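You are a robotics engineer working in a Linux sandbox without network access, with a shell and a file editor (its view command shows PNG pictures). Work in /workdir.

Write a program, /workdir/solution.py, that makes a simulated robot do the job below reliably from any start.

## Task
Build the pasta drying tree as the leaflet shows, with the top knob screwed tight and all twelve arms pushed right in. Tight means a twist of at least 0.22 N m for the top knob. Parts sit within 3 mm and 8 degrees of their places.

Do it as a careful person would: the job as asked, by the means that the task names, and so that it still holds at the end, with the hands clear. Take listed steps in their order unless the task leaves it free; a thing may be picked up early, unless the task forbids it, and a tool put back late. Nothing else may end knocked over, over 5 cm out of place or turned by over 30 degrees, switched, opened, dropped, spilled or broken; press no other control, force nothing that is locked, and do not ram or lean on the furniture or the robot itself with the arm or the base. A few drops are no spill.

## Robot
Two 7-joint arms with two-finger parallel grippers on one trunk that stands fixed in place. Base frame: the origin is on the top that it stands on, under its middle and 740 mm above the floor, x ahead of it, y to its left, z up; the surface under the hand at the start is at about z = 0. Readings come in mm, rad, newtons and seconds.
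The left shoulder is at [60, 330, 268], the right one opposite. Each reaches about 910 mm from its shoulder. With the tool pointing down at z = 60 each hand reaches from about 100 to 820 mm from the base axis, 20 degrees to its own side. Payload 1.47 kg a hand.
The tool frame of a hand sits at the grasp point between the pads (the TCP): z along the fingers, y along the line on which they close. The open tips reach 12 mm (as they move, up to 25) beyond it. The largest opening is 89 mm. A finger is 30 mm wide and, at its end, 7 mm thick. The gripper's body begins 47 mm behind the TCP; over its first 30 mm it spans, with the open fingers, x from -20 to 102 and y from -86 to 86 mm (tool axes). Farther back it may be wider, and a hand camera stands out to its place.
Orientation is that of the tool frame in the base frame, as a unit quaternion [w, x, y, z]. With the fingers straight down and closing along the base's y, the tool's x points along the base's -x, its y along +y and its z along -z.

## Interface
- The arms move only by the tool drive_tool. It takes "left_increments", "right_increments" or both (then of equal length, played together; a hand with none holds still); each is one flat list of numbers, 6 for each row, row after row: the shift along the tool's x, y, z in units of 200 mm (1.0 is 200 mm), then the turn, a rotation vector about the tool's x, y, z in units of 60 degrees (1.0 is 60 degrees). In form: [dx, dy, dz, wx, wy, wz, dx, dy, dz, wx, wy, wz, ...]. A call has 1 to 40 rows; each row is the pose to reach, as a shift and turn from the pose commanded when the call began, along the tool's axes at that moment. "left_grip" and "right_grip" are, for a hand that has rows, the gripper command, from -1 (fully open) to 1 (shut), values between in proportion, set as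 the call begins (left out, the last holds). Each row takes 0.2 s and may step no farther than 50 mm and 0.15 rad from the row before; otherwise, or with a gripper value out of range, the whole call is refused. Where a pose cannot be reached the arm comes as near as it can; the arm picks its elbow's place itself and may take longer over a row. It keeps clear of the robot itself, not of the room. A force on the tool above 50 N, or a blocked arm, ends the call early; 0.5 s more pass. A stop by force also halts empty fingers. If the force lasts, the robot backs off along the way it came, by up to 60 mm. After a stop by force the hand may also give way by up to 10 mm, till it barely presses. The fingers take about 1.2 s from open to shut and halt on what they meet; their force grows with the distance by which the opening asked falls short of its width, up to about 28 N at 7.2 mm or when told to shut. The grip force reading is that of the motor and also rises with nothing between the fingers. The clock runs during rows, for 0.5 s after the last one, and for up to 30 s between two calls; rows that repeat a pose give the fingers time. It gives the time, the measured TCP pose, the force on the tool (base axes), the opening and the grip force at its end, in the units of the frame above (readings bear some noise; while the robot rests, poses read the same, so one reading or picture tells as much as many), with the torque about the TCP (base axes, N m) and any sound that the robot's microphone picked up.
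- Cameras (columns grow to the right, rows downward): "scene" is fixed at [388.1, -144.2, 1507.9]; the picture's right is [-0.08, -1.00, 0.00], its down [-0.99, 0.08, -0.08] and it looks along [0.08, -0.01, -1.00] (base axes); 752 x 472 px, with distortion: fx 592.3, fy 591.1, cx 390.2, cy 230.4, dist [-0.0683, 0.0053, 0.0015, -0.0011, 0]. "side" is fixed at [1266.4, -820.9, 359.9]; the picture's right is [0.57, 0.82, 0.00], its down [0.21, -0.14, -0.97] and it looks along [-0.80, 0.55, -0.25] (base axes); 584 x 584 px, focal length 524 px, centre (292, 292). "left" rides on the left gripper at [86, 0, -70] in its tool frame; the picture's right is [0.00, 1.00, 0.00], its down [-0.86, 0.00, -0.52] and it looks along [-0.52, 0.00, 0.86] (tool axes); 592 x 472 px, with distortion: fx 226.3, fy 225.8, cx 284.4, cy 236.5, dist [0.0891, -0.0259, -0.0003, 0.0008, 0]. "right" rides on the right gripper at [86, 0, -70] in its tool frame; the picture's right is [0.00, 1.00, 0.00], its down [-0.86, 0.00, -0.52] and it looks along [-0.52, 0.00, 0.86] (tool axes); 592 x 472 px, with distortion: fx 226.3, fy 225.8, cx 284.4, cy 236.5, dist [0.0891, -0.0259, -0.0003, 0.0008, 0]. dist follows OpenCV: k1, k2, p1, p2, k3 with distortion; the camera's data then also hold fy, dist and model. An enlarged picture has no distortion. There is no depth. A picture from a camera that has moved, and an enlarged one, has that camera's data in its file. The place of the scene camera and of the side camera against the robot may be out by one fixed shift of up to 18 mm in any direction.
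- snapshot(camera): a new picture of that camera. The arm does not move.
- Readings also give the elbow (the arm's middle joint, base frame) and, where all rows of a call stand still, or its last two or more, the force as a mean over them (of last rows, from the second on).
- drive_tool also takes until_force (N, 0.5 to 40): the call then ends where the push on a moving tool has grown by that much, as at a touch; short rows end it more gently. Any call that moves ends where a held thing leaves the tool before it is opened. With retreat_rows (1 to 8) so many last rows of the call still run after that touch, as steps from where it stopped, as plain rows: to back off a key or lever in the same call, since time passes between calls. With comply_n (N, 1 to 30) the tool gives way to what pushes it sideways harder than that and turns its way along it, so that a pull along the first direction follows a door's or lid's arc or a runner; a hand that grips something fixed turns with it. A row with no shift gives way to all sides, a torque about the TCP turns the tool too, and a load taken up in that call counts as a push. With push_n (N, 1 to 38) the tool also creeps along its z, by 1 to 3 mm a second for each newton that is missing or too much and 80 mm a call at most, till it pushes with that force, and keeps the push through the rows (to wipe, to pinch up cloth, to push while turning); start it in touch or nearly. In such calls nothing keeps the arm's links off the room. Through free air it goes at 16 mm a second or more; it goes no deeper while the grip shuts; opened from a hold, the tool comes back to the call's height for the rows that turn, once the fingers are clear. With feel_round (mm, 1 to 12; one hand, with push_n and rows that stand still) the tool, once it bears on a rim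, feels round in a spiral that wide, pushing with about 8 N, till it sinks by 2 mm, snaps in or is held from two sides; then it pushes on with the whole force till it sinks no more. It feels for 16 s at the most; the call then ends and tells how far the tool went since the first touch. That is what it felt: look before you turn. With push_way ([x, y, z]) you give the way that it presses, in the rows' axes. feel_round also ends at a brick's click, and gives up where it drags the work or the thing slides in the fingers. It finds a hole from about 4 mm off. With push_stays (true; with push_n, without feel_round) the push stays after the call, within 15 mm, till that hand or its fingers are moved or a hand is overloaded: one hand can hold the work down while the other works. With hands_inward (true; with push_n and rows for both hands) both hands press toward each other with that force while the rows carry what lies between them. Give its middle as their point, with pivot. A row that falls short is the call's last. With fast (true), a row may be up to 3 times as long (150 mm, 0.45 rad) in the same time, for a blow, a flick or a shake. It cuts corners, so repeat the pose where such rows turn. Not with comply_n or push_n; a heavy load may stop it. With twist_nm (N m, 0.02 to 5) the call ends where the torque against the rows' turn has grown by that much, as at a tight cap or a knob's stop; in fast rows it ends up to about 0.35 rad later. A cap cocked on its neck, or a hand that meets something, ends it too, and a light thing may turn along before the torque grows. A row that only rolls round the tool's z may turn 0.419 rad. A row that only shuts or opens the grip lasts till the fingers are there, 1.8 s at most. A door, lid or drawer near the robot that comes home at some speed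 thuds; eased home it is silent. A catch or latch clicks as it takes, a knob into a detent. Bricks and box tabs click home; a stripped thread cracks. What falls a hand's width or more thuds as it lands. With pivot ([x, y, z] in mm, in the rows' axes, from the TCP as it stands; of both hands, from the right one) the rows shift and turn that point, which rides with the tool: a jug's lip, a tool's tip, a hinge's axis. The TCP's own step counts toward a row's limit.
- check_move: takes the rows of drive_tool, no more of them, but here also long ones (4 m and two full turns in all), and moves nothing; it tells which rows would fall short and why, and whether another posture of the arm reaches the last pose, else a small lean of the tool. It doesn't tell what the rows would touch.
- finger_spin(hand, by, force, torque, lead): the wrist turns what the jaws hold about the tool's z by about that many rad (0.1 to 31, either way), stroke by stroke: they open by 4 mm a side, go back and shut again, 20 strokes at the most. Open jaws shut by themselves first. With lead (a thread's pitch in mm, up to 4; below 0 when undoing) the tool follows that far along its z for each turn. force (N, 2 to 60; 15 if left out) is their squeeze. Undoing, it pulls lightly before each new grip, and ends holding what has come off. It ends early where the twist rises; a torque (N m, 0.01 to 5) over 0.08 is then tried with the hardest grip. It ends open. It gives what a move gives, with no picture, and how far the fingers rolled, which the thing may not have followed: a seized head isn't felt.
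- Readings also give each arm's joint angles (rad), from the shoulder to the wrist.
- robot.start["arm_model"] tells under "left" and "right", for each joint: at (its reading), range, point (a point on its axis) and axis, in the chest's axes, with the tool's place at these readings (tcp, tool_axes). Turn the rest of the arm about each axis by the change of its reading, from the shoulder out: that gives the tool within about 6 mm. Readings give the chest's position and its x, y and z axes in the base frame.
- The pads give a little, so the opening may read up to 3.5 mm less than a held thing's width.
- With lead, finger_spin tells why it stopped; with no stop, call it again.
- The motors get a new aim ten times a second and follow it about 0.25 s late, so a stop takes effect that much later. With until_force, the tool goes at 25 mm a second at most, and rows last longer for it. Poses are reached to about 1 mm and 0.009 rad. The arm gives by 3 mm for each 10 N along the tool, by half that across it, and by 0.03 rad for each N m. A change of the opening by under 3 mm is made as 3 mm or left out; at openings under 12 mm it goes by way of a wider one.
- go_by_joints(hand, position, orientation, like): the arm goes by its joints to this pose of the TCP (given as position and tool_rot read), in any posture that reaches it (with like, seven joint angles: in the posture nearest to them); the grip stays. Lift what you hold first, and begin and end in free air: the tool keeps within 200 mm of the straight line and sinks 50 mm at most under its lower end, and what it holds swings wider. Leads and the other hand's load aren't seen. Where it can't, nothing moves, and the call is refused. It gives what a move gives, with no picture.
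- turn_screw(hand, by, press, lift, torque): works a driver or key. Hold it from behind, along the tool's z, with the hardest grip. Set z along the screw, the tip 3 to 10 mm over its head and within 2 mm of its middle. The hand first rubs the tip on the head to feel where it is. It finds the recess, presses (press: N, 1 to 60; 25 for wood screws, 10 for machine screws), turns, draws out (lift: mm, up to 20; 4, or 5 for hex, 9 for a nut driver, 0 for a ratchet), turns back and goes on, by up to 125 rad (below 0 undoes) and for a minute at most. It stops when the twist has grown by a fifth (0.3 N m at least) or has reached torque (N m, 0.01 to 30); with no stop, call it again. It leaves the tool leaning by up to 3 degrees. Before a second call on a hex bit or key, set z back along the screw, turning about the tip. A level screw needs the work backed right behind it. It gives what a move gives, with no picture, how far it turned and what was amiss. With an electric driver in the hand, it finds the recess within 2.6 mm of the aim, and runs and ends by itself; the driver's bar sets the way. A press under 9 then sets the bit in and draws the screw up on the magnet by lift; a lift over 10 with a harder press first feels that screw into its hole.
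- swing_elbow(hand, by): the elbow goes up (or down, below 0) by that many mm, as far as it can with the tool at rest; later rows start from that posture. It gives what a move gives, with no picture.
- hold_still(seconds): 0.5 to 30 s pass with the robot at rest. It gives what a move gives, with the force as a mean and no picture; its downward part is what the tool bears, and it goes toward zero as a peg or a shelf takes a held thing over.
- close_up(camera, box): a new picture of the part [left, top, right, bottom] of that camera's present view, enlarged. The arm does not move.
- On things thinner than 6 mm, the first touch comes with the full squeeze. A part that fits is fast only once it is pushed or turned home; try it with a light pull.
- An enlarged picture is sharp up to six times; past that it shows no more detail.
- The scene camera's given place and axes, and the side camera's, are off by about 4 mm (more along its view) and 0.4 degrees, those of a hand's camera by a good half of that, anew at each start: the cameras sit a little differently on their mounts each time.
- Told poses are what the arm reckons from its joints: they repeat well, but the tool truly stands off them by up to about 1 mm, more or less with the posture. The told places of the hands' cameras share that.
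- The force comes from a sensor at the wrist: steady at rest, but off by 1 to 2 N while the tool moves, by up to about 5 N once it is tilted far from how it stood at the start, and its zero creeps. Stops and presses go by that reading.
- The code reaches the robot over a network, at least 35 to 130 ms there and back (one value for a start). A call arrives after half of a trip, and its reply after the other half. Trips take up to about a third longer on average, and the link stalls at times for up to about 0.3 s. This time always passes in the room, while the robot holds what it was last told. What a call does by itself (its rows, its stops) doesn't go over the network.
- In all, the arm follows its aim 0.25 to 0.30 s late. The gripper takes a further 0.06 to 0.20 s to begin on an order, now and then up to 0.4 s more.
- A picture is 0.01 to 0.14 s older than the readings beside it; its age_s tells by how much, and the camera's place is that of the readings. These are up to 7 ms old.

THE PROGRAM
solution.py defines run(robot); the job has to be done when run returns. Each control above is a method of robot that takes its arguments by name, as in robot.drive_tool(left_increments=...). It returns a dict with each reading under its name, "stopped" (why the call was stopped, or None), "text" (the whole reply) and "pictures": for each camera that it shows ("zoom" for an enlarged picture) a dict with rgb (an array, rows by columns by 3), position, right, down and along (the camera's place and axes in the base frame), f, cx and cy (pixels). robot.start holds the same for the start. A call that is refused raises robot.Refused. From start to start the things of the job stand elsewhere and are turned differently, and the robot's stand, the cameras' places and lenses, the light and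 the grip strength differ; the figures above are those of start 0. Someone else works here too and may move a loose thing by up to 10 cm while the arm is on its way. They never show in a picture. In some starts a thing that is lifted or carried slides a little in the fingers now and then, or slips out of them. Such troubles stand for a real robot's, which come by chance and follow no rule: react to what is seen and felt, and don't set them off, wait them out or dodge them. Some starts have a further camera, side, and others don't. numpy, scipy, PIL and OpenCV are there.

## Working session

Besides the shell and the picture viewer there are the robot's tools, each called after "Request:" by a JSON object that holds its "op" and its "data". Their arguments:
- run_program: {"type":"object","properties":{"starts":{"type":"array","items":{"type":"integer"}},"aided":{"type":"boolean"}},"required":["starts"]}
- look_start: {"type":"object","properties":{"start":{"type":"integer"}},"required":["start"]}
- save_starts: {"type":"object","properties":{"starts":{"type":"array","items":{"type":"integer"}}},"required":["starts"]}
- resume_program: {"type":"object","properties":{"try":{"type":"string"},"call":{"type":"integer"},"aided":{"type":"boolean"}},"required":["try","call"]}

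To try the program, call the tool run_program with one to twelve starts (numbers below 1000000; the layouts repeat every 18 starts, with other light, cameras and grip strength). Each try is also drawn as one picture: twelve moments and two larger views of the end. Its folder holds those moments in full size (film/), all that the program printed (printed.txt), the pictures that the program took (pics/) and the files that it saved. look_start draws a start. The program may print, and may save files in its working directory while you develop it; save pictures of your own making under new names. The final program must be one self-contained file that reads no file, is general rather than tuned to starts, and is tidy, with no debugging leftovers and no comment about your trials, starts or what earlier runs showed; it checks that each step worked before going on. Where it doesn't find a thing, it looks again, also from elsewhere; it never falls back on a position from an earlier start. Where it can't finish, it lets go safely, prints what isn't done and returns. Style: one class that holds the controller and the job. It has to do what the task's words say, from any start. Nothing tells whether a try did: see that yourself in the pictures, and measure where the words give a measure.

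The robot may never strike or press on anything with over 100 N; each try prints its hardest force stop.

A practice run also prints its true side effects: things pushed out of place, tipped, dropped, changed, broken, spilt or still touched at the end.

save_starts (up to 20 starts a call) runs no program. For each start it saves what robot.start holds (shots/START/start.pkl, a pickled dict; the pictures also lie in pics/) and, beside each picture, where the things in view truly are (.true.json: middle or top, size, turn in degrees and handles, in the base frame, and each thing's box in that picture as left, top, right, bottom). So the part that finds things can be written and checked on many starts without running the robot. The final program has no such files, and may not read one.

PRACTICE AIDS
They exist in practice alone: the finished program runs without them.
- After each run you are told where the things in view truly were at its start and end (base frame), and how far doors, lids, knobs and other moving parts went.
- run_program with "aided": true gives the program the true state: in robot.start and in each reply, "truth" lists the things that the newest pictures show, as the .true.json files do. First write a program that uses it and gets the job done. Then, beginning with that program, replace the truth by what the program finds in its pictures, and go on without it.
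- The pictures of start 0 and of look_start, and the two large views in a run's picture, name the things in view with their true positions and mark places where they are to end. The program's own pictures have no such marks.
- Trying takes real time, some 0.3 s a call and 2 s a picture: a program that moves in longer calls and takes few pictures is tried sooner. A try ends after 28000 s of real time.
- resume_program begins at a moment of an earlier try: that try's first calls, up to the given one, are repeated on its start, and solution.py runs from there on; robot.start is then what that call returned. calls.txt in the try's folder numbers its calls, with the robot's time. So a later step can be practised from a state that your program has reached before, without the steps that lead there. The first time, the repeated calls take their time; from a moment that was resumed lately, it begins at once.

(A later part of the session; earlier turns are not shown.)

View /workdir/tmp/r.png

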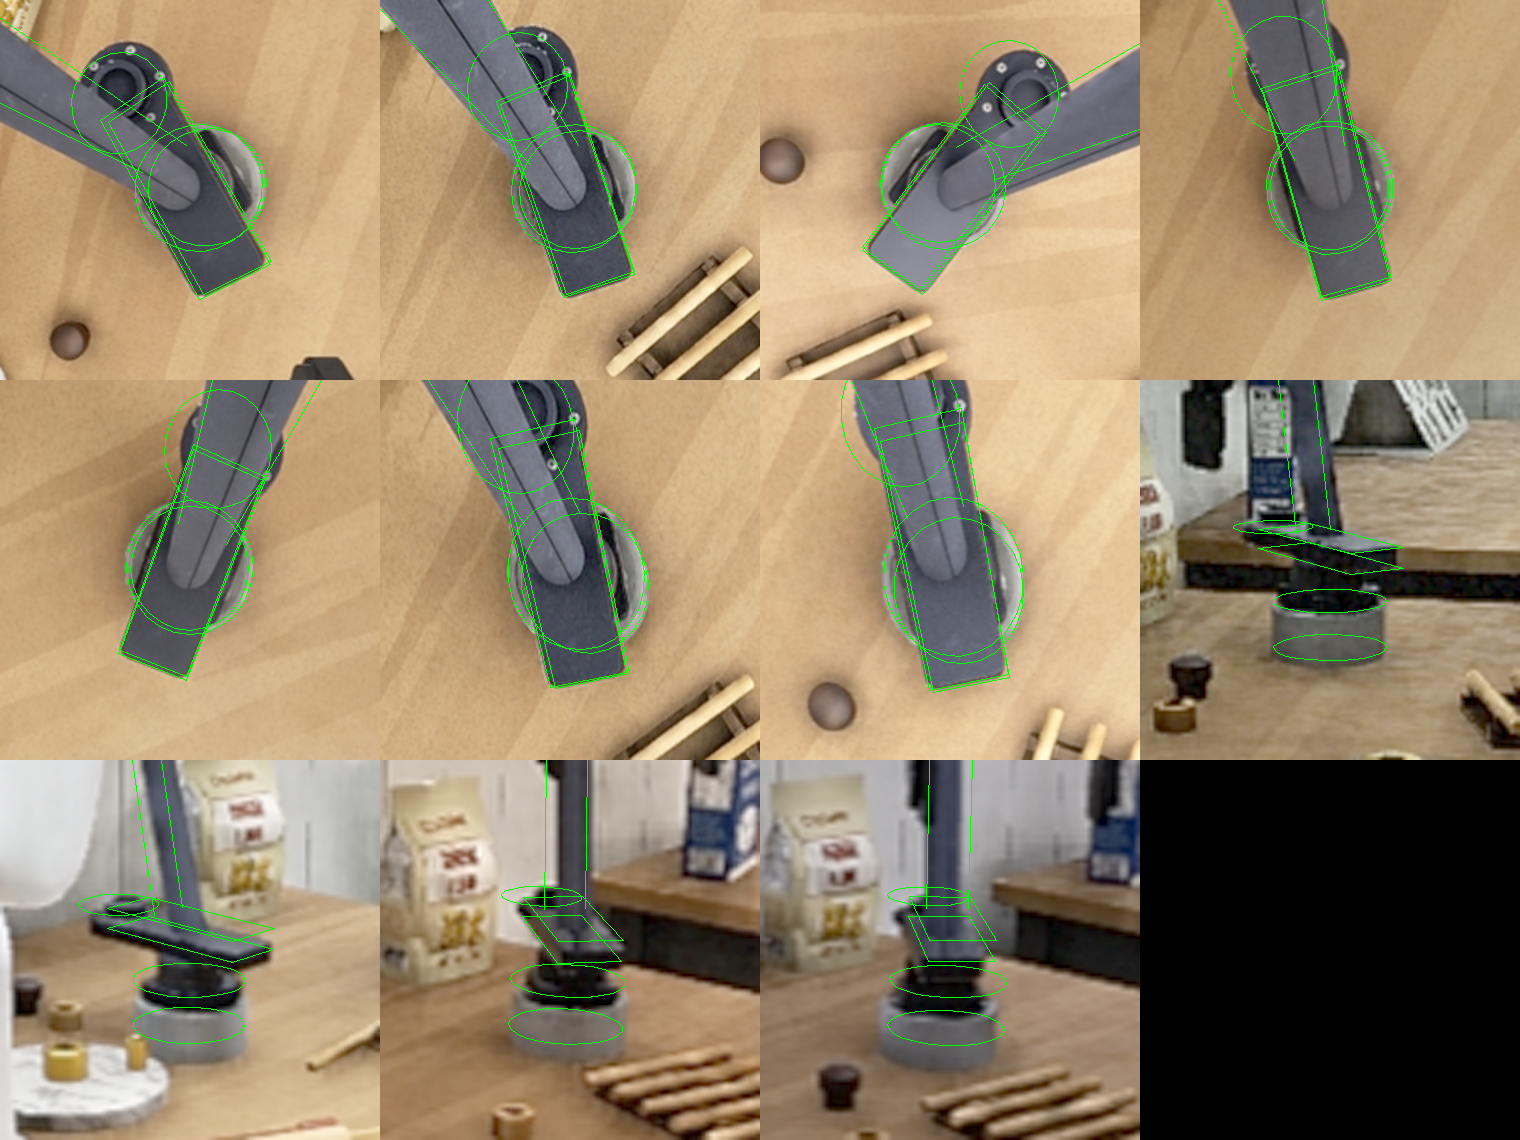

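```bash
cd /workdir; wc -l src/*.py; cat src/a_head.py src/b_geom.py src/b_parts.py
```

```text
    37 src/a_head.py
   168 src/b_geom.py
    59 src/b_parts.py
   139 src/c_find.py
    73 src/c_room.py
   140 src/c_vision.py
   328 src/d_robot.py
   213 src/e_see.py
   378 src/f_job.py
   275 src/g_arms.py
    65 src/h_main.py
    31 src/t_survey.py
    85 src/z_dev.py
  1991 total
"""Builds the pasta drying tree with two arms, guided by the hand cameras.

Lengths are in mm, forces in N; a pose is a 4 x 4 matrix in the base frame.
A part's frame has its origin at the end that leads when it is fitted, and z along its axis.
"""
from functools import partial

import cv2
import numpy as np
from scipy import ndimage
from scipy.spatial.transform import Rotation

HANDS = ('left', 'right')
OTHER = {'left': 'right', 'right': 'left'}
DEG = np.pi / 180
UP = np.array([0., 0., 1.])
FLOOR = -740.

# The arms: the left one mirrors the right one. The joints turn about z and y in turn.
MIRROR = {'left': np.array([-1., 1, -1, 1, -1, 1, -1]), 'right': np.ones(7)}
SHOULDER = {'left': np.array([60., 330, 268]), 'right': np.array([60., -330, 268])}
LINKS = np.array([[0, 0, 0], [0, 0, 0], [0, 0, 0], [52.5, 0, 293], [-77.5, 0, 342.5], [0, 0, 0], [-76, 0, 97],
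                  [0, 0, 149.9]])
LOWEST = np.array([-3.054, -2.024, -3.054, -0.052, -3.054, -1.658, -3.054])
HIGHEST = np.array([3.054, 2.059, 3.054, 3.159, 3.054, 3.106, 3.054])
# Balls that cover an arm: link, x, y, z, radius. Link 7 is the tool.
ARM_BALLS = np.array([
    (0, 0, 0, -220, 62), (0, 0, 0, -150, 56), (0, 0, 0, -75, 56), (0, 0, 0, 0, 62), (1, 0, 80, 0, 64),
    (1, 0, 75, 70, 60), (1, 0, 35, 130, 60), (2, 0, 0, 190, 55), (2, 25, 0, 245, 58), (3, 0, 0, 0, 60),
    (3, 0, -80, 0, 60), (3, -40, -75, 60, 56), (3, -72, -35, 115, 56), (3, -77, 0, 170, 48), (4, 0, -25, -120, 46),
    (4, 0, -65, -65, 42), (4, 0, -65, 0, 48), (5, 0, 0, 0, 54), (5, -40, 0, 0, 52), (5, -76, 0, 0, 52),
    (5, -76, 0, 50, 48), (7, 0, 0, -150, 46), (7, 0, 0, -112, 46), (7, 0, 20, -75, 32), (7, 0, -20, -75, 32),
    (7, -36, 0, -92, 28), (7, 88, 0, -74, 22), (7, 55, 0, -95, 16)], float)
# Capsules are rows of two ends and a radius.
MAST = np.array([(0, 0, 0, 0, 0, 40, 52), (60, 0, 85, -60, 0, 95, 36), (-25, 0, 100, -125, 0, 600, 24),
                 (-125, 0, 600, -100, 0, 790, 40)], float)
MAP_CORNER, MAP_CELL, MAP_SHAPE = np.array([-600., -1100, 0]), 10., (175, 205, 75)


def unit(v):
    v = np.asarray(v, float)
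    return v / (np.linalg.norm(v, axis=-1, keepdims=True) + 1e-12)


def pose(p=(0, 0, 0), R=None):
    T = np.eye(4)
    T[:3, 3] = p
    if R is not None:
        T[:3, :3] = R
    return T


def shift(x=0., y=0., z=0.):
    return pose((x, y, z))


def turn(x=0., y=0., z=0.):
    return pose(R=Rotation.from_rotvec((x, y, z)).as_matrix())


def nudge(v):
    """The pose of a shift v[:3] and a rotation vector v[3:]."""
    return shift(*v[:3]) @ turn(*v[3:6])


def offset(T):
    """The shift and the rotation vector of a pose."""
    return np.r_[T[:3, 3], Rotation.from_matrix(T[:3, :3]).as_rotvec()]


def inv(T):
    return pose(-T[:3, :3].T @ T[:3, 3], T[:3, :3].T)


def put(T, points):
    return np.asarray(points, float) @ T[:3, :3].T + T[:3, 3]


def heading(angle):
    return np.array([np.cos(angle), np.sin(angle), 0.])


def bearing(v):
    return np.arctan2(v[1], v[0])


def wrap(angle, period=2 * np.pi):
    return (angle + period / 2) % period - period / 2


def level(origin, axis):
    """The frame of a rod that starts at origin and runs along axis, with y upward."""
    z = unit(axis)
    x = unit(np.cross(UP, z))
    return pose(origin, np.c_[x, np.cross(z, x), z])


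def downward(p, camera_side, lean=0.):
    """A tool pose at p with the fingers down, then leaning toward the side that the camera is on."""
    return pose(p) @ turn(z=camera_side) @ turn(x=np.pi) @ turn(y=lean)


def capsule_gaps(points, capsules):
    """The distance from each point to the nearest of the capsules."""
    a, d = capsules[:, :3], capsules[:, 3:6] - capsules[:, :3]
    length2 = (d * d).sum(1) + 1e-9
    along = points @ d.T - (a * d).sum(1)
    t = np.clip(along / length2, 0, 1)
    square = (points * points).sum(-1)[..., None] - 2 * points @ a.T + (a * a).sum(1) + t * (t * length2 - 2 * along)
    return (np.sqrt(np.maximum(square, 0)) - capsules[:, 6]).min(-1)


def rotations(angles, axis):
    i, j = (axis + 1) % 3, (axis + 2) % 3
    R = np.zeros((len(angles), 3, 3))
    R[:, axis, axis] = 1
    R[:, i, i] = R[:, j, j] = np.cos(angles)
    R[:, j, i] = np.sin(angles)
    R[:, i, j] = -R[:, j, i]
    return R


def link_frames(hand, Q):
    """Origins and axes of the seven links and the tool, for each row of joint angles."""
    Q = np.atleast_2d(Q) * MIRROR[hand]
    P, R = np.zeros((len(Q), 8, 3)), np.zeros((len(Q), 8, 3, 3))
    p, axes = SHOULDER[hand], np.eye(3)
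    for j in range(8):
        p = p + axes @ LINKS[j]
        axes = axes @ (rotations(Q[:, j], 2 - j % 2) if j < 7 else np.diag([-1., -1, 1]))
        P[:, j], R[:, j] = p, axes
    return P, R


def tool_pose(hand, q):
    P, R = link_frames(hand, q)
    return pose(P[0, 7], R[0, 7])


def jacobians(hand, P, R):
    axes = np.stack([R[:, j, :, 2 - j % 2] for j in range(7)], 1) * MIRROR[hand][:, None]
    return np.concatenate([np.cross(axes, P[:, 7:] - P[:, :7]), axes], 2).transpose(0, 2, 1)


def solve_joints(hand, T, samples=90):
    """All postures that put the tool at T, for evenly spaced angles of the last joint."""
    q7 = np.linspace(LOWEST[6], HIGHEST[6], samples)
    R6 = T[:3, :3] @ rotations(np.pi - q7, 2)
    wrist = T[:3, 3] - LINKS[7, 2] * T[:3, 2] - R6 @ LINKS[6] - SHOULDER[hand]
    reach = np.linalg.norm(wrist, axis=1)
    upper, fore = np.linalg.norm(LINKS[3:5], axis=1)
    bend = (reach ** 2 - upper ** 2 - fore ** 2) / (2 * upper * fore)
    ok = np.abs(bend) < 1
    q7, R6, u = q7[ok], R6[ok], unit(wrist[ok])
    q4 = np.arccos(bend[ok]) + np.arctan2(np.abs(LINKS[3:5, 0]), LINKS[3:5, 2]).sum()
    R4 = rotations(q4, 1)
    u0 = unit(LINKS[3] + R4 @ LINKS[4])
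    v0 = np.cross([0, 1, 0], u0)
    along = (R6[:, :, 1] * u).sum(1)
    across = R6[:, :, 1] - along[:, None] * u
    swivel = -(R4[:, :, 2] * u0).sum(1) * along / ((R4[:, :, 2] * v0).sum(1) * np.linalg.norm(across, axis=1) + 1e-12)
    ok = np.abs(swivel) < 1
    q4, q7, R4, R6, u, u0, v0, across, swivel = (a[ok] for a in (q4, q7, R4, R6, u, u0, v0, unit(across), swivel))
    found = []
    for side in (1, -1):
        v = swivel[:, None] * across + side * np.sqrt(1 - swivel[:, None] ** 2) * np.cross(u, across)
        R3 = np.stack([u, v, np.cross(u, v)], 2) @ np.stack([u0, v0, np.cross(u0, v0)], 1)
        M = (R3 @ R4).transpose(0, 2, 1) @ R6
        q5, q6 = np.arctan2(-M[:, 0, 1], M[:, 1, 1]), np.arctan2(-M[:, 2, 0], M[:, 2, 2])
        for s in (1, -1):
            found.append(np.c_[np.arctan2(s * R3[:, 1, 2], s * R3[:, 0, 2]), s * np.arccos(np.clip(R3[:, 2, 2], -1, 1)),
                               np.arctan2(s * R3[:, 2, 1], -s * R3[:, 2, 0]), q4, q5, q6, q7])
    Q = np.vstack(found)
    return Q[((Q > LOWEST) & (Q < HIGHEST)).all(1)] * MIRROR[hand]


def follow(hand, Q, T):
    """Carries postures on to the tool pose T with the least joint motion; also tells which got there."""
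    weights = np.array([1, 1, 1, 200, 200, 200.])
    for _ in range(12):
        P, R = link_frames(hand, Q)
        miss = np.c_[T[:3, 3] - P[:, 7], Rotation.from_matrix(T[:3, :3] @ R[:, 7].transpose(0, 2, 1)).as_rotvec()]
        miss *= weights
        there = np.abs(miss).max(1) < 1
        if there.all():
            break
        J = jacobians(hand, P, R) * weights[:, None]
        step = (J.transpose(0, 2, 1) @ np.linalg.solve(J @ J.transpose(0, 2, 1) + 25 * np.eye(6), miss[..., None]))[..., 0]
        Q = Q + step * np.minimum(1, .3 / (np.abs(step).max(1, keepdims=True) + 1e-9))
    return Q, there


def joint_room(Q):
    return np.minimum(Q - LOWEST, HIGHEST - Q)


def fingertip(width):
    """How far the fingers reach beyond the TCP at some opening."""
    return 24.7 - 12.7 * (width / 89) ** 2


def beads(capsules):
    """Balls along capsules, as rows of centre and radius."""
    return np.vstack([np.zeros((0, 4))] + [np.linspace(c[[0, 1, 2, 6]], c[3:], int(np.linalg.norm(c[3:6] - c[:3]) / c[6]) + 2)
                                           for c in capsules])


def hole_frame(hole):
    """The frame of an arm's hole on the tree's axis, with z pointing outward. Odd holes are in the lower hub."""
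    return level(UP * (223 if hole % 2 else 271), heading(hole * 30 * DEG))


def pair(hole):
    """The two opposite holes that the hands work on together."""
    return {'left': (hole + 6) % 12, 'right': hole}


def rod_grip(along, above, lean):
    """The tool's pose on a rod: over its y side, leaning so that fingers and camera face its leading end."""
    return shift(0, above, along) @ turn(x=90 * DEG + lean) @ turn(z=-90 * DEG)


# Solids are coaxial: low end, high end, radius, fillet, is it a hexagon. Holes: frame, radius, is it a hexagon.
ARM_HOLES = [(hole_frame(hole) @ shift(z=28.9), 5.95, False) for hole in range(12)]
SHAPES = dict(
    foot=dict(solids=[(0, 18, 84.9, 1.4, False), (18, 44, 18.95, 1.6, False)],
              holes=[(shift(z=44), 8.1, True), (shift(62, 0, 44), 5.3, False)]),
    post=dict(solids=[(0, 25, 7.8, 2, True), (25, 190.4, 14.05, 1.2, False), (190.5, 265, 7, 1.2, True),
                      (265, 275, 3.8, 1, False)]),
    wand=dict(solids=[(0, 148.5, 4.8, 1.1, False), (148.5, 180, 7.9, 2.7, False)]),
    **{name: dict(solids=[(0, 28, 29, 2, False)],
                  holes=[(shift(z=28.1), 7.16, True)] + [(shift(z=-z) @ T, *rest) for T, *rest in ARM_HOLES[odd::2]])
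       for name, z, odd in (('cherry', 209, 1), ('walnut', 257, 0))},
    spacer=dict(solids=[(0, 20, 16, 1, False)], holes=[(shift(z=20), 8.5, False)]),
    knob=dict(solids=[(0, 16, 12.9, .4, False), (16, 30.3, 17.75, 1.1, False)]),
    arm=dict(solids=[(0, 150, 6, 1, False)]))
# The places of the trunk's parts in the foot's frame, in the leaflet's order.
SEATS = dict(post=shift(z=19), wand=shift(62, 0, 18), cherry=shift(z=209), spacer=shift(z=237), walnut=shift(z=257),
             knob=shift(z=285))
CUP = dict(solids=[(0, 26.2, 9.3, .1, False)])
# Edges of the open fingers, and the hand camera's usual place, in the tool frame.
FINGER = np.array([[(11.9, 53.2, 14.3), (11.8, 49, 14.2)], [(11.8, 54.5, 12.2), (11.8, 54.6, -1.3)],
                   [(11.9, 55.5, -5.4), (11.9, 55.7, -23.5)], [(10.4, 44.4, 10.1), (-6.9, 44.4, 10)],
                   [(-12.9, 44.2, 4.6), (-13, 44.2, -22.6)]])
FINGERS = dict(lines=np.vstack([FINGER, FINGER * [1, -1, 1]]))
CAMERA = shift(86, 0, -70) @ turn(y=-31.27 * DEG) @ turn(z=90 * DEG)
RODS = ('post', 'wand', 'arm')
# How each part stands out: weights for lightness, redness and blueness; the contrast; heights of what is spotted;
# how far from its middle or axis the two colours are taken; the least share of its edges that must show.
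LOOKS = dict(foot=((.3, -1, 1), .45, [10], (64, 102), .65), post=((1, 0, 0), .25, [30.2, 14], (0, 20), .68),
             cherry=((0, 1, 0), .3, [14], (20, 39), .62), walnut=((-.6, -.5, 1), .35, [14], (20, 39), .72),
             wand=((0, 1, 0), .22, [20.5, 7], (0, 11), .65), arm=((1, 0, 0), .22, [22, 6], (0, 11), .74),
             spacer=((-1, 0, 0), .7, [20], (3, 12), .73), knob=((-.6, -.5, 1), .35, [18], (11, 26), .8))
MAP = np.stack(np.meshgrid(*(MAP_CORNER[i] + MAP_CELL * np.arange(MAP_SHAPE[i]) for i in (0, 1)), 0., indexing='ij'), -1)[:, :, 0]
ARM_GRIP = rod_grip(100, 12, 30 * DEG)
END_PUSH = rod_grip(168, 6, 8 * DEG)  # the narrow side of the shut fingers bears on the arm's outer end
END_FOR_END = shift(z=150) @ turn(y=np.pi)
FACINGS = np.arange(-180, 31, 15) * DEG  # directions from the tree's axis to the right hand
PITCH = 1.25  # of the knob's thread
HOME = 13.  # from the tree's axis to the inner end of an arm that is right in
WIND_UP = 16 * DEG  # how far the trunk's joints twist before the foot turns along
# What the fingers take hold of: its width, their opening before, and the TCP's height on a standing part.
GRIPS = dict(foot=(37.6, 56, 42), post=(28, 46, None), wand=(10, 26, None), cherry=(58, 74, 35), spacer=(32, 48, 28),
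             walnut=(58, 74, 30), knob=(35.5, 51, 36), arm=(12, 24, None))
```

```bash
cd /workdir; cat src/c_room.py src/d_robot.py
```

```text
def stereo(a, b):
    """The points that two pictures, taken side by side, show alike."""
    base = b['eye'][:3, 3] - a['eye'][:3, 3]
    x = unit(base)
    y = unit(np.cross(a['eye'][:3, 2], x))
    focus, width, height, most = 240., 640, 500, 112
    u, v = np.meshgrid(np.arange(width + most, dtype=float), np.arange(height, dtype=float))
    rays = np.dstack([(u - most - width / 2) / focus, (v - height / 2) / focus, np.ones_like(u)]) @ [x, y, np.cross(x, y)]
    views = [sample(cv2.GaussianBlur(p['rgb'], (0, 0), .7), pixels(p, p['eye'][:3, 3] + 100 * rays)) for p in (a, b)]
    apart = cv2.StereoSGBM_create(0, most, 5, P1=600, P2=4000, disp12MaxDiff=1, uniquenessRatio=10, speckleWindowSize=150,
                                  speckleRange=1, mode=cv2.STEREO_SGBM_MODE_HH).compute(*views) / 16
    grey = [np.float32(view.mean(2)) for view in views]
    first, second = (cv2.Sobel(g, cv2.CV_32F, 1, 0) / 8 for g in (grey[0], sample(grey[1], np.dstack([u - apart, v]))))
    both, power, other = (cv2.blur(p, (7, 7)) for p in (first * second, first ** 2, second ** 2))
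    sure = (apart > 12) & (both > .8 * np.sqrt(np.abs(power * other))) & (power > .3)
    points = a['eye'][:3, 3] + rays[sure] * (focus * np.linalg.norm(base) / apart[sure])[:, None]
    for picture in (a, b):
        wide = dict(picture, blockers=picture['blockers'] * [1, 1, 1, 1.3])
        points = points[in_sight(wide, points + 15 * unit(points - picture['eye'][:3, 3]))]
    return points


def cells_under(points):
    """The index of the map's cells under some points."""
    index = np.rint((points[:, :2] - MAP_CORNER[:2]) / MAP_CELL).astype(int)
    return tuple(np.clip(index, 0, np.subtract(MAP_SHAPE[:2], 1)).T)


def plain_cells(picture, table):
    """The cells of the map in which a picture shows the table's own colour and no sharp edge."""
    tints = np.array([tint(picture, MAP + (x, y, 0)) for x in (-6, -2, 2, 6) for y in (-6, -2, 2, 6)])
    usual = np.abs(tints.mean(0) - np.median(tints[0][table], 0)) < (.45, .15, .15)
    return usual.all(2) & (np.ptp(tints[..., 0], axis=0) < .22)


def cell_counts(points):
    """How many points lie over each cell of the map."""
    bounds = [MAP_CORNER[i] + MAP_CELL * (np.arange(MAP_SHAPE[i] + 1) - .5) for i in (0, 1)]
    return np.histogram2d(points[:, 0], points[:, 1], bounds)[0]


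def hull(cells):
    """The convex hull of some cells of the map."""
    filled = np.zeros(cells.shape, np.uint8)
    if cells.any():
        cv2.fillConvexPoly(filled, cv2.convexHull(np.int32(np.argwhere(cells)[:, ::-1])), 1)
    return filled > 0


def level_cells(points, height, tolerance, least):
    """The cells that belong to wide surfaces at some height."""
    dense = ndimage.uniform_filter(cell_counts(points[np.abs(points[:, 2] - height) < tolerance]), 3) > least
    return large(ndimage.binary_opening(dense, iterations=1), 150)


def large(cells, least):
    groups = ndimage.label(ndimage.binary_dilation(cells, iterations=2))[0]
    return cells & (np.bincount(groups.ravel(), cells.ravel())[groups] >= least)


def height_map(points, known):
    """The height of what stands taller than the loose parts. A wall may stand wherever no table or floor was seen."""
    tall = points[(points[:, 2] > 65) & (points[:, 2] < 700)]
    above, below = (ndimage.gaussian_filter(cell_counts(p), 1) for p in (tall, points[np.abs(points[:, 2] - 10) < 30]))
    heights = np.zeros(MAP_SHAPE[:2])
    for z in range(65, 700, 15):
        heights[ndimage.gaussian_filter(cell_counts(tall[tall[:, 2] > z]), 1) > 1.2] = z + 15
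    heights = ndimage.grey_dilation(ndimage.grey_closing(heights * large((heights > 0) & (above > below), 30), 7), 3)
    seen = hull(level_cells(points, 0, 12, 2) | level_cells(points, FLOOR, 60, 1))
    seen = ndimage.distance_transform_edt(np.pad(seen, 1))[1:-1, 1:-1] > 6.5
    return np.where(hull(seen | known), heights, 2000)


class TreeBuilder:
    """Drives the robot and builds the tree. A step that fails raises RuntimeError and can be tried again."""

    def __init__(self, robot):
        self.robot = robot
        self.now = robot.start
        self.random = np.random.default_rng(0)
        self.lens, self.mount = {}, {}  # for each hand: a whole picture of its camera, and that camera's place
        self.held = dict.fromkeys(HANDS)  # name and pose in the tool frame
        self.source = {}  # where each hand took its part
        self.zero = {}  # each hand's force reading in free air
        self.cloud = np.zeros((0, 3))  # points of the room
        self.known = np.zeros(MAP_SHAPE[:2], bool)  # cells that the robot has been over
        self.room = None  # the distance to the nearest furniture, for each cell and height
        self.table = np.zeros(MAP_SHAPE[:2], bool)
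        self.bare = np.zeros(MAP_SHAPE[:2], int)  # above 0 where most pictures showed nothing but table
        self.unseen = np.ones(MAP_SHAPE[:2])
        self.loose = []  # name, pose and certainty of the parts on the table
        self.phantoms = []  # name and place of sightings that a closer look did not bear out
        self.slots = []  # empty places in the racks
        self.ready, self.setbacks = False, 0
        self.site = self.ease = None  # where the tree is to stand, and the costs of the facings there
        self.tree = None  # the foot's frame, once it stands where the tree is built
        self.fitted, self.tight = [], False
        self.arms = {}  # for each filled hole: is its arm right in

    # ----- readings and plain moves

    def call(self, name, **arguments):
        reply = getattr(self.robot, name)(**arguments)
        if 'left_position' in reply:
            self.now = reply
        return reply

    def tool(self, hand):
        w, x, y, z = self.now[hand + '_tool_rot']
        return pose(self.now[hand + '_position'], Rotation.from_quat([x, y, z, w]).as_matrix())

    def joints(self, hand):
        return np.array(self.now[hand + '_joint angles'])

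    def wrist(self, hand):
        """The last joint's angle about the tool's z."""
        return (self.joints(hand) * MIRROR[hand])[6]

    def force(self, hand):
        return np.array(self.now[hand + '_force'])

    def opening(self, hand):
        return self.now[hand + '_opening']

    def drive(self, rows, width=None, **options):
        """Plays equally long lists of tool poses, one for each hand given; tells whether they ran to their end."""
        for first in range(0, len(next(iter(rows.values()))), 40):
            arguments = dict(options)
            for hand, poses in rows.items():
                steps = [offset(inv(self.tool(hand)) @ T) / np.repeat([200, 60 * DEG], 3) for T in poses[first:first + 40]]
                arguments[hand + '_increments'] = np.ravel(steps).tolist()
                if width is not None:
                    arguments[hand + '_grip'] = float(np.clip(1 - width / 44.6, -1, 1))
            reply = self.call('drive_tool', **arguments)
            if reply['stopped'] or 'out of reach' in reply['text']:
                return False
        return True

    def move(self, goals, step=25., rest=1, **options):
        """Moves the tools straight to their goals, then rests for some rows."""
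        ways = {hand: offset(inv(self.tool(hand)) @ T) for hand, T in goals.items()}
        n = 1 + int(max(max(np.linalg.norm(v[:3]) / step, np.linalg.norm(v[3:]) / .1) for v in ways.values()))
        return self.drive({hand: [self.tool(hand) @ nudge(v * min(i / n, 1)) for i in range(1, n + 1 + rest)]
                           for hand, v in ways.items()}, **options)

    def go(self, goals, step=25., **options):
        """A move that has to arrive."""
        self.move(goals, step, **options)
        for hand, T in goals.items():
            if np.abs(offset(inv(T) @ self.tool(hand)) * np.repeat([1, 100], 3)).max() > 5:
                raise RuntimeError(f'the {hand} hand did not get to its place')

    def rise(self, hands, height, step=25., **options):
        return self.move({hand: shift(z=height) @ self.tool(hand) for hand in hands}, step, 0, **options)

    def grip(self, hands, width, rest=0):
        self.drive({hand: [self.tool(hand)] * (1 + rest) for hand in hands}, width)

    def lower(self, hand, goal, force, careful=(0, 12)):
        """Goes to goal till the tool meets something, slowest within the given distances from it; tells if it got there."""
        start, rows = self.tool(hand), []
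        way = offset(inv(goal) @ start)
        whole = left = np.linalg.norm(way[:3])
        while left > 0:
            left = max(0, left - (2 if careful[0] <= left - 2 <= careful[1] else 5))
            rows.append(goal @ nudge(way * left / whole))
        return self.drive({hand: rows + [goal]}, until_force=force)

    def tare(self, hands):
        self.grip(hands, None, 2)
        self.zero.update({hand: self.force(hand) for hand in hands})

    def press(self, frames, holds, force, floor=-np.inf):
        """Feeds parts into holes in short steps, giving way sideways, till they push with a force; below 0 it pulls.

        Each hand's frame has z out of its hole, and its hold is the part's pose in the tool frame. Two hands are
        kept in balance. It also ends where the sum of the parts' z sinks to floor. Returns these z and the pushes."""
        hands = list(frames)
        for step in range(40):
            errors = np.array([offset(inv(frames[hand]) @ self.tool(hand) @ holds[hand]) for hand in hands])
            felt = np.array([(self.force(hand) - self.zero[hand]) @ frames[hand][:3, :3] for hand in hands])
            heights, pushes = errors[:, 2], felt[:, 2]
            self.log('   ', force, errors[:, :3].ravel().round(1), np.degrees(errors[:, 3:]).ravel().round(1), felt.ravel().round(1))  #D
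            if step == 0:
                first = heights
            if force > 0:
                there = pushes.min() > force - 1 or heights.sum() < floor or np.abs(felt[:, :2]).max() > 12
            else:
                there = pushes.max() < force + 1 or (heights - first).max() > 13
            if there or (step and self.now['stopped']):
                break
            advance = np.clip(.55 * (np.clip(force, pushes.max() - 7, pushes.min() + 4) - pushes), -4, 2.2)
            if force > 0 and pushes.max() < 2:
                advance[heights < heights.max() - 4] = 0
                advance /= 5 if np.abs(errors[:, :2]).max() > 1.2 and step % 3 < 2 else 1
            slack = np.sign(felt[:, :2]) * np.maximum(np.abs(felt[:, :2]) - .6, 0) * (pushes < 8)[:, None]
            rows = {}
            for hand, error, aside, ahead in zip(hands, errors, .25 * slack, advance):
                goal = nudge(np.r_[.4 * error[:2] + aside, error[2] - ahead, .4 * error[3:]])
                rows[hand] = [frames[hand] @ goal @ inv(holds[hand])] * 2
                frames[hand] = frames[hand] @ shift(*aside)
            self.drive(rows)
        return heights, pushes

    # ----- keeping clear

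    def balls(self, hand, Q, width=None, load=None):
        """Centres and radii of balls that cover the arm, its fingers and what they carry."""
        half = (self.opening(hand) if width is None else width) / 2
        fingers = [(7, 0, side * y, z, r) for side in (1, -1)
                   for y, z, r in ((half + 3, 6, 16), (half + 16, -22, 20), (half / 2 + 36, -48, 20))]
        table = np.vstack([ARM_BALLS * [1, 1, MIRROR[hand][0], 1, 1], fingers])
        load = load or self.held[hand]
        if load:
            name, hold = load
            shell = cover(name)
            table = np.vstack([table, np.c_[np.full(len(shell), 7), put(hold, shell[:, :3]), shell[:, 3]]])
        P, R = link_frames(hand, Q)
        link = table[:, 0].astype(int)
        return P[:, link] + np.einsum('nkij,kj->nki', R[:, link], table[:, 1:4]), table[:, 4]

    def as_capsules(self, hand, q, **hand_state):
        centres, radii = self.balls(hand, q, **hand_state)
        return np.c_[centres[0], centres[0], radii]

    def clearance(self, hand, Q, things, other, floor=45., working=False, **hand_state):
        """The least gap of each posture to the room, the things, the other arm and the arm's own root.

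        At work the fingers and their load may come close to the table and the things."""
        centres, radii = self.balls(hand, Q, **hand_state)
        body = len(ARM_BALLS)
        near = slice(4, body if working else None)
        gaps = [capsule_gaps(centres[:, 4:], np.vstack([MAST, other])) - radii[4:] - 15,
                capsule_gaps(centres[:, near], things) - radii[near] if len(things) else np.full((len(centres), 1), 999.),
                centres[:, near, 2][:, 5:] - radii[near][5:] - floor,
                (np.linalg.norm(centres[:, 17:, None] - centres[:, None, :9], axis=3) - radii[17:, None]
                 - radii[:9]).min(2) - 10]
        if self.room is not None:
            cells = ((centres[:, 5:] - MAP_CORNER) / MAP_CELL).reshape(-1, 3).T
            gaps.append(ndimage.map_coordinates(self.room, cells, order=1, mode='nearest').reshape(len(centres), -1)
                        - radii[5:])
        return np.min([gap.min(1) for gap in gaps], 0)

    def postures(self, hand, poses, things=None, other=None, floors=None, samples=90, **hand_state):
        """Rates the ways to pass through some tool poses: the first in free air, the others at work.

        Returns the costs and, for each way, its posture at every pose; the cheapest way comes first."""
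        things = self.standing() if things is None else things
        other = self.as_capsules(OTHER[hand], self.joints(OTHER[hand]))[:4] if other is None else other
        Q = solve_joints(hand, poses[0], samples)
        Q = Q[(link_frames(hand, Q)[0][:, 3, 2] > 300) & (joint_room(Q).min(1) > .12)]
        ways, cost = Q[:, None], np.zeros(len(Q))
        for i, T in enumerate(poses):
            if not len(ways):
                break
            Q, there = follow(hand, ways[:, -1], T)
            gap = self.clearance(hand, Q, things, other, floors[i] if floors else 30 * (i == 0), i > 0, **hand_state)
            elbow = link_frames(hand, Q)[0][:, 3, 2]
            strain = (25 * (np.maximum(0, .55 - joint_room(Q)) ** 2).sum(1) + 12 * np.maximum(0, 1.1 - Q[:, 3]) ** 2
                      + (np.maximum(0, 40 - gap) / 18) ** 2 + (560 - elbow) / 90 + np.abs(Q - ways[:, -1]).max(1) ** 2)
            ok = there & (gap > 6) & (joint_room(Q).min(1) > .12) & (Q[:, 3] > .65)
            ways, cost = np.concatenate([ways, Q[:, None]], 1)[ok], np.maximum(cost, strain)[ok]
        order = np.argsort(cost)
        return cost[order], ways[order, 1:]

    def route(self, hand, goal, floor):
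        """A list of postures from the present one to goal, with straight free legs between them, or None."""
        start, things = self.joints(hand), self.standing()
        other = self.as_capsules(OTHER[hand], self.joints(OTHER[hand]))
        ends = self.clearance(hand, [start, goal], things, other, floor)

        def free(a, b):
            Q = np.linspace(a, b, int(np.abs(b - a).max() / .025) + 2)
            # The margin shrinks toward the two ends, down to what they have themselves.
            margin = np.minimum(ends[0] - 1 + 60 * np.abs(Q - start).max(1), ends[1] - 1 + 60 * np.abs(Q - goal).max(1))
            return (self.clearance(hand, Q, things, other, floor) > np.minimum(margin, 28)).all()

        def escapes(q):
            T = tool_pose(hand, q)
            for back, rise in ((0, 130), (70, 0), (60, 100), (140, 40), (0, 260)):
                Q, there = follow(hand, q[None], shift(z=rise) @ T @ shift(z=-back))
                if there[0] and joint_room(Q).min() > .05 and free(q, Q[0]):
                    yield Q[0], 0

        if free(start, goal):
            return [start, goal]
        trees = [[(start, None), *escapes(start)], [(goal, None), *escapes(goal)]]
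        links = [(i, j) for i in range(len(trees[0])) for j in range(len(trees[1]))]
        link = next((pair for pair in links if free(trees[0][pair[0]][0], trees[1][pair[1]][0])), None)
        for attempt in range(1500):
            if link:
                break
            side = attempt % 2
            spread = .5 + min(attempt / 200, 1.5)
            target = np.clip(start + (goal - start) * self.random.random() + self.random.normal(0, spread, 7),
                             LOWEST + .1, HIGHEST - .1)
            i = int(np.argmin([np.linalg.norm(q - target) for q, _ in trees[side]]))
            q = trees[side][i][0]
            new = q + (target - q) * min(1, .7 / np.linalg.norm(target - q))
            if link_frames(hand, new)[0][0, 3, 2] < 300 or not free(q, new):
                continue
            trees[side].append((new, i))
            j = int(np.argmin([np.linalg.norm(q - new) for q, _ in trees[1 - side]]))
            if free(new, trees[1 - side][j][0]):
                link = (j, len(trees[1]) - 1) if side else (len(trees[0]) - 1, j)
        if not link:
            return None
        halves = []
        for tree, i in zip(trees, link):
            halves.append([])
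            while i is not None:
                q, i = tree[i]
                halves[-1].append(q)
        path, short = halves[0][::-1] + halves[1], [start]
        while len(path) > 1:
            path = path[next(i for i in range(len(path) - 1, 0, -1) if i == 1 or free(path[0], path[i])):]
            short.append(path[0])
        return short

    def swing(self, hand, q):
        """Takes the arm by its joints to a posture close by; tells whether it got there."""
        T, came = tool_pose(hand, q), self.joints(hand)
        x, y, z, w = Rotation.from_matrix(T[:3, :3]).as_quat().tolist()
        try:
            reply = self.call('go_by_joints', hand=hand, position=T[:3, 3].tolist(), orientation=[w, x, y, z], like=q.tolist())
        except self.robot.Refused:
            return False
        if self.held[hand]:
            self.still_holds(hand)
        if reply['stopped']:
            self.move({hand: tool_pose(hand, .3 * came + .7 * self.joints(hand))})
            raise RuntimeError(f'the {hand} arm met something')
        return np.abs(self.joints(hand) - q).max() < .35

    def travel(self, hand, goal, floor=45.):
        """Takes the arm to the posture goal through free air; tells whether it got there."""
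        for stride in (1., .5, .25):
            path = self.route(hand, goal, floor)
            if path is None:
                return False
            if all(self.swing(hand, q) for a, b in zip(path, path[1:])
                   for q in np.linspace(a, b, int(np.abs(b - a).max() / stride) + 2)[1:]):
                return True
        return False

    def distinct(self, hand, cost, ways, most, inertia=.12):
        """Some clearly different ways that are cheap and near to the arm's posture, with their costs."""
        if not len(cost):
            return cost, ways
        cost, chosen = cost + inertia * ((ways[:, 0] - self.joints(hand)) ** 2).sum(1), []
        for i in np.argsort(cost):
            if len(chosen) < most and all(np.abs(ways[i, 0] - ways[j, 0]).max() > .2 + 1.5 / most for j in chosen):
                chosen.append(i)
        return cost[chosen], ways[chosen]

    def make_way(self, hand, zone, margin=45):
        """Takes an arm out of a zone of capsules, unless it is clear of it."""
        def gaps(Q):
            centres, radii = self.balls(hand, Q)
            return (capsule_gaps(centres[:, 7:], zone) - radii[7:]).min(1)

        if gaps(self.joints(hand))[0] > margin:
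            return
        other = self.as_capsules(OTHER[hand], self.joints(OTHER[hand]))
        outward = np.sign(SHOULDER[hand][1])
        options = [self.postures(hand, [downward(SHOULDER[hand] + radius * heading(outward * way * DEG) + rise * UP, side * DEG)],
                                 other=other, samples=30)
                   for radius, rise in ((260, 260), (400, 220)) for way in (-10, 20, 50, 80) for side in (0, 120, 240)]
        cost, ways = (np.concatenate(part) for part in zip(*options))
        if len(cost):
            cost = cost + (np.maximum(0, margin + 80 - gaps(ways[:, 0])) / 40) ** 2
            any(self.travel(hand, way[0]) for way in self.distinct(hand, cost, ways, 3)[1])

    def enter(self, hand, way, view=()):
        """Takes the arm to the first posture of a way, with the other arm clear of that way and of a view."""
        zone = np.vstack([self.as_capsules(hand, q) for q in way] + list(view))
        self.make_way(OTHER[hand], zone, 30)
        if self.travel(hand, way[0]):
            return True
        passage = [self.as_capsules(hand, q) for q in np.linspace(self.joints(hand), way[0], 6)]
        self.make_way(OTHER[hand], np.vstack([zone] + passage), 120)
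        return self.travel(hand, way[0])

    def reach(self, hand, poses, view=(), **options):
        """Takes the tool to the first of the poses, in a posture from which it can pass through the others."""
        if not any(self.enter(hand, way, view) for way in self.distinct(hand, *self.postures(hand, poses, **options), 3)[1]):
            raise RuntimeError(f'the {hand} hand found no way')

    def effort(self, hand, poses, **options):
        """The cost of the best way through some poses, from where the arm is."""
        return min(self.distinct(hand, *self.postures(hand, poses, samples=45, **options), 1)[0], default=np.inf)

    def standing(self):
        """Capsules for as much of the tree as is built."""
        if self.tree is None:
            return np.zeros((0, 7))
        return np.array([capsule(name, self.tree @ SEATS[name]) for name in self.fitted]
                        + [capsule('arm', self.tree @ hole_frame(hole) @ shift(z=HOME + 3)) for hole in self.arms]
                        ).reshape(-1, 7)
```

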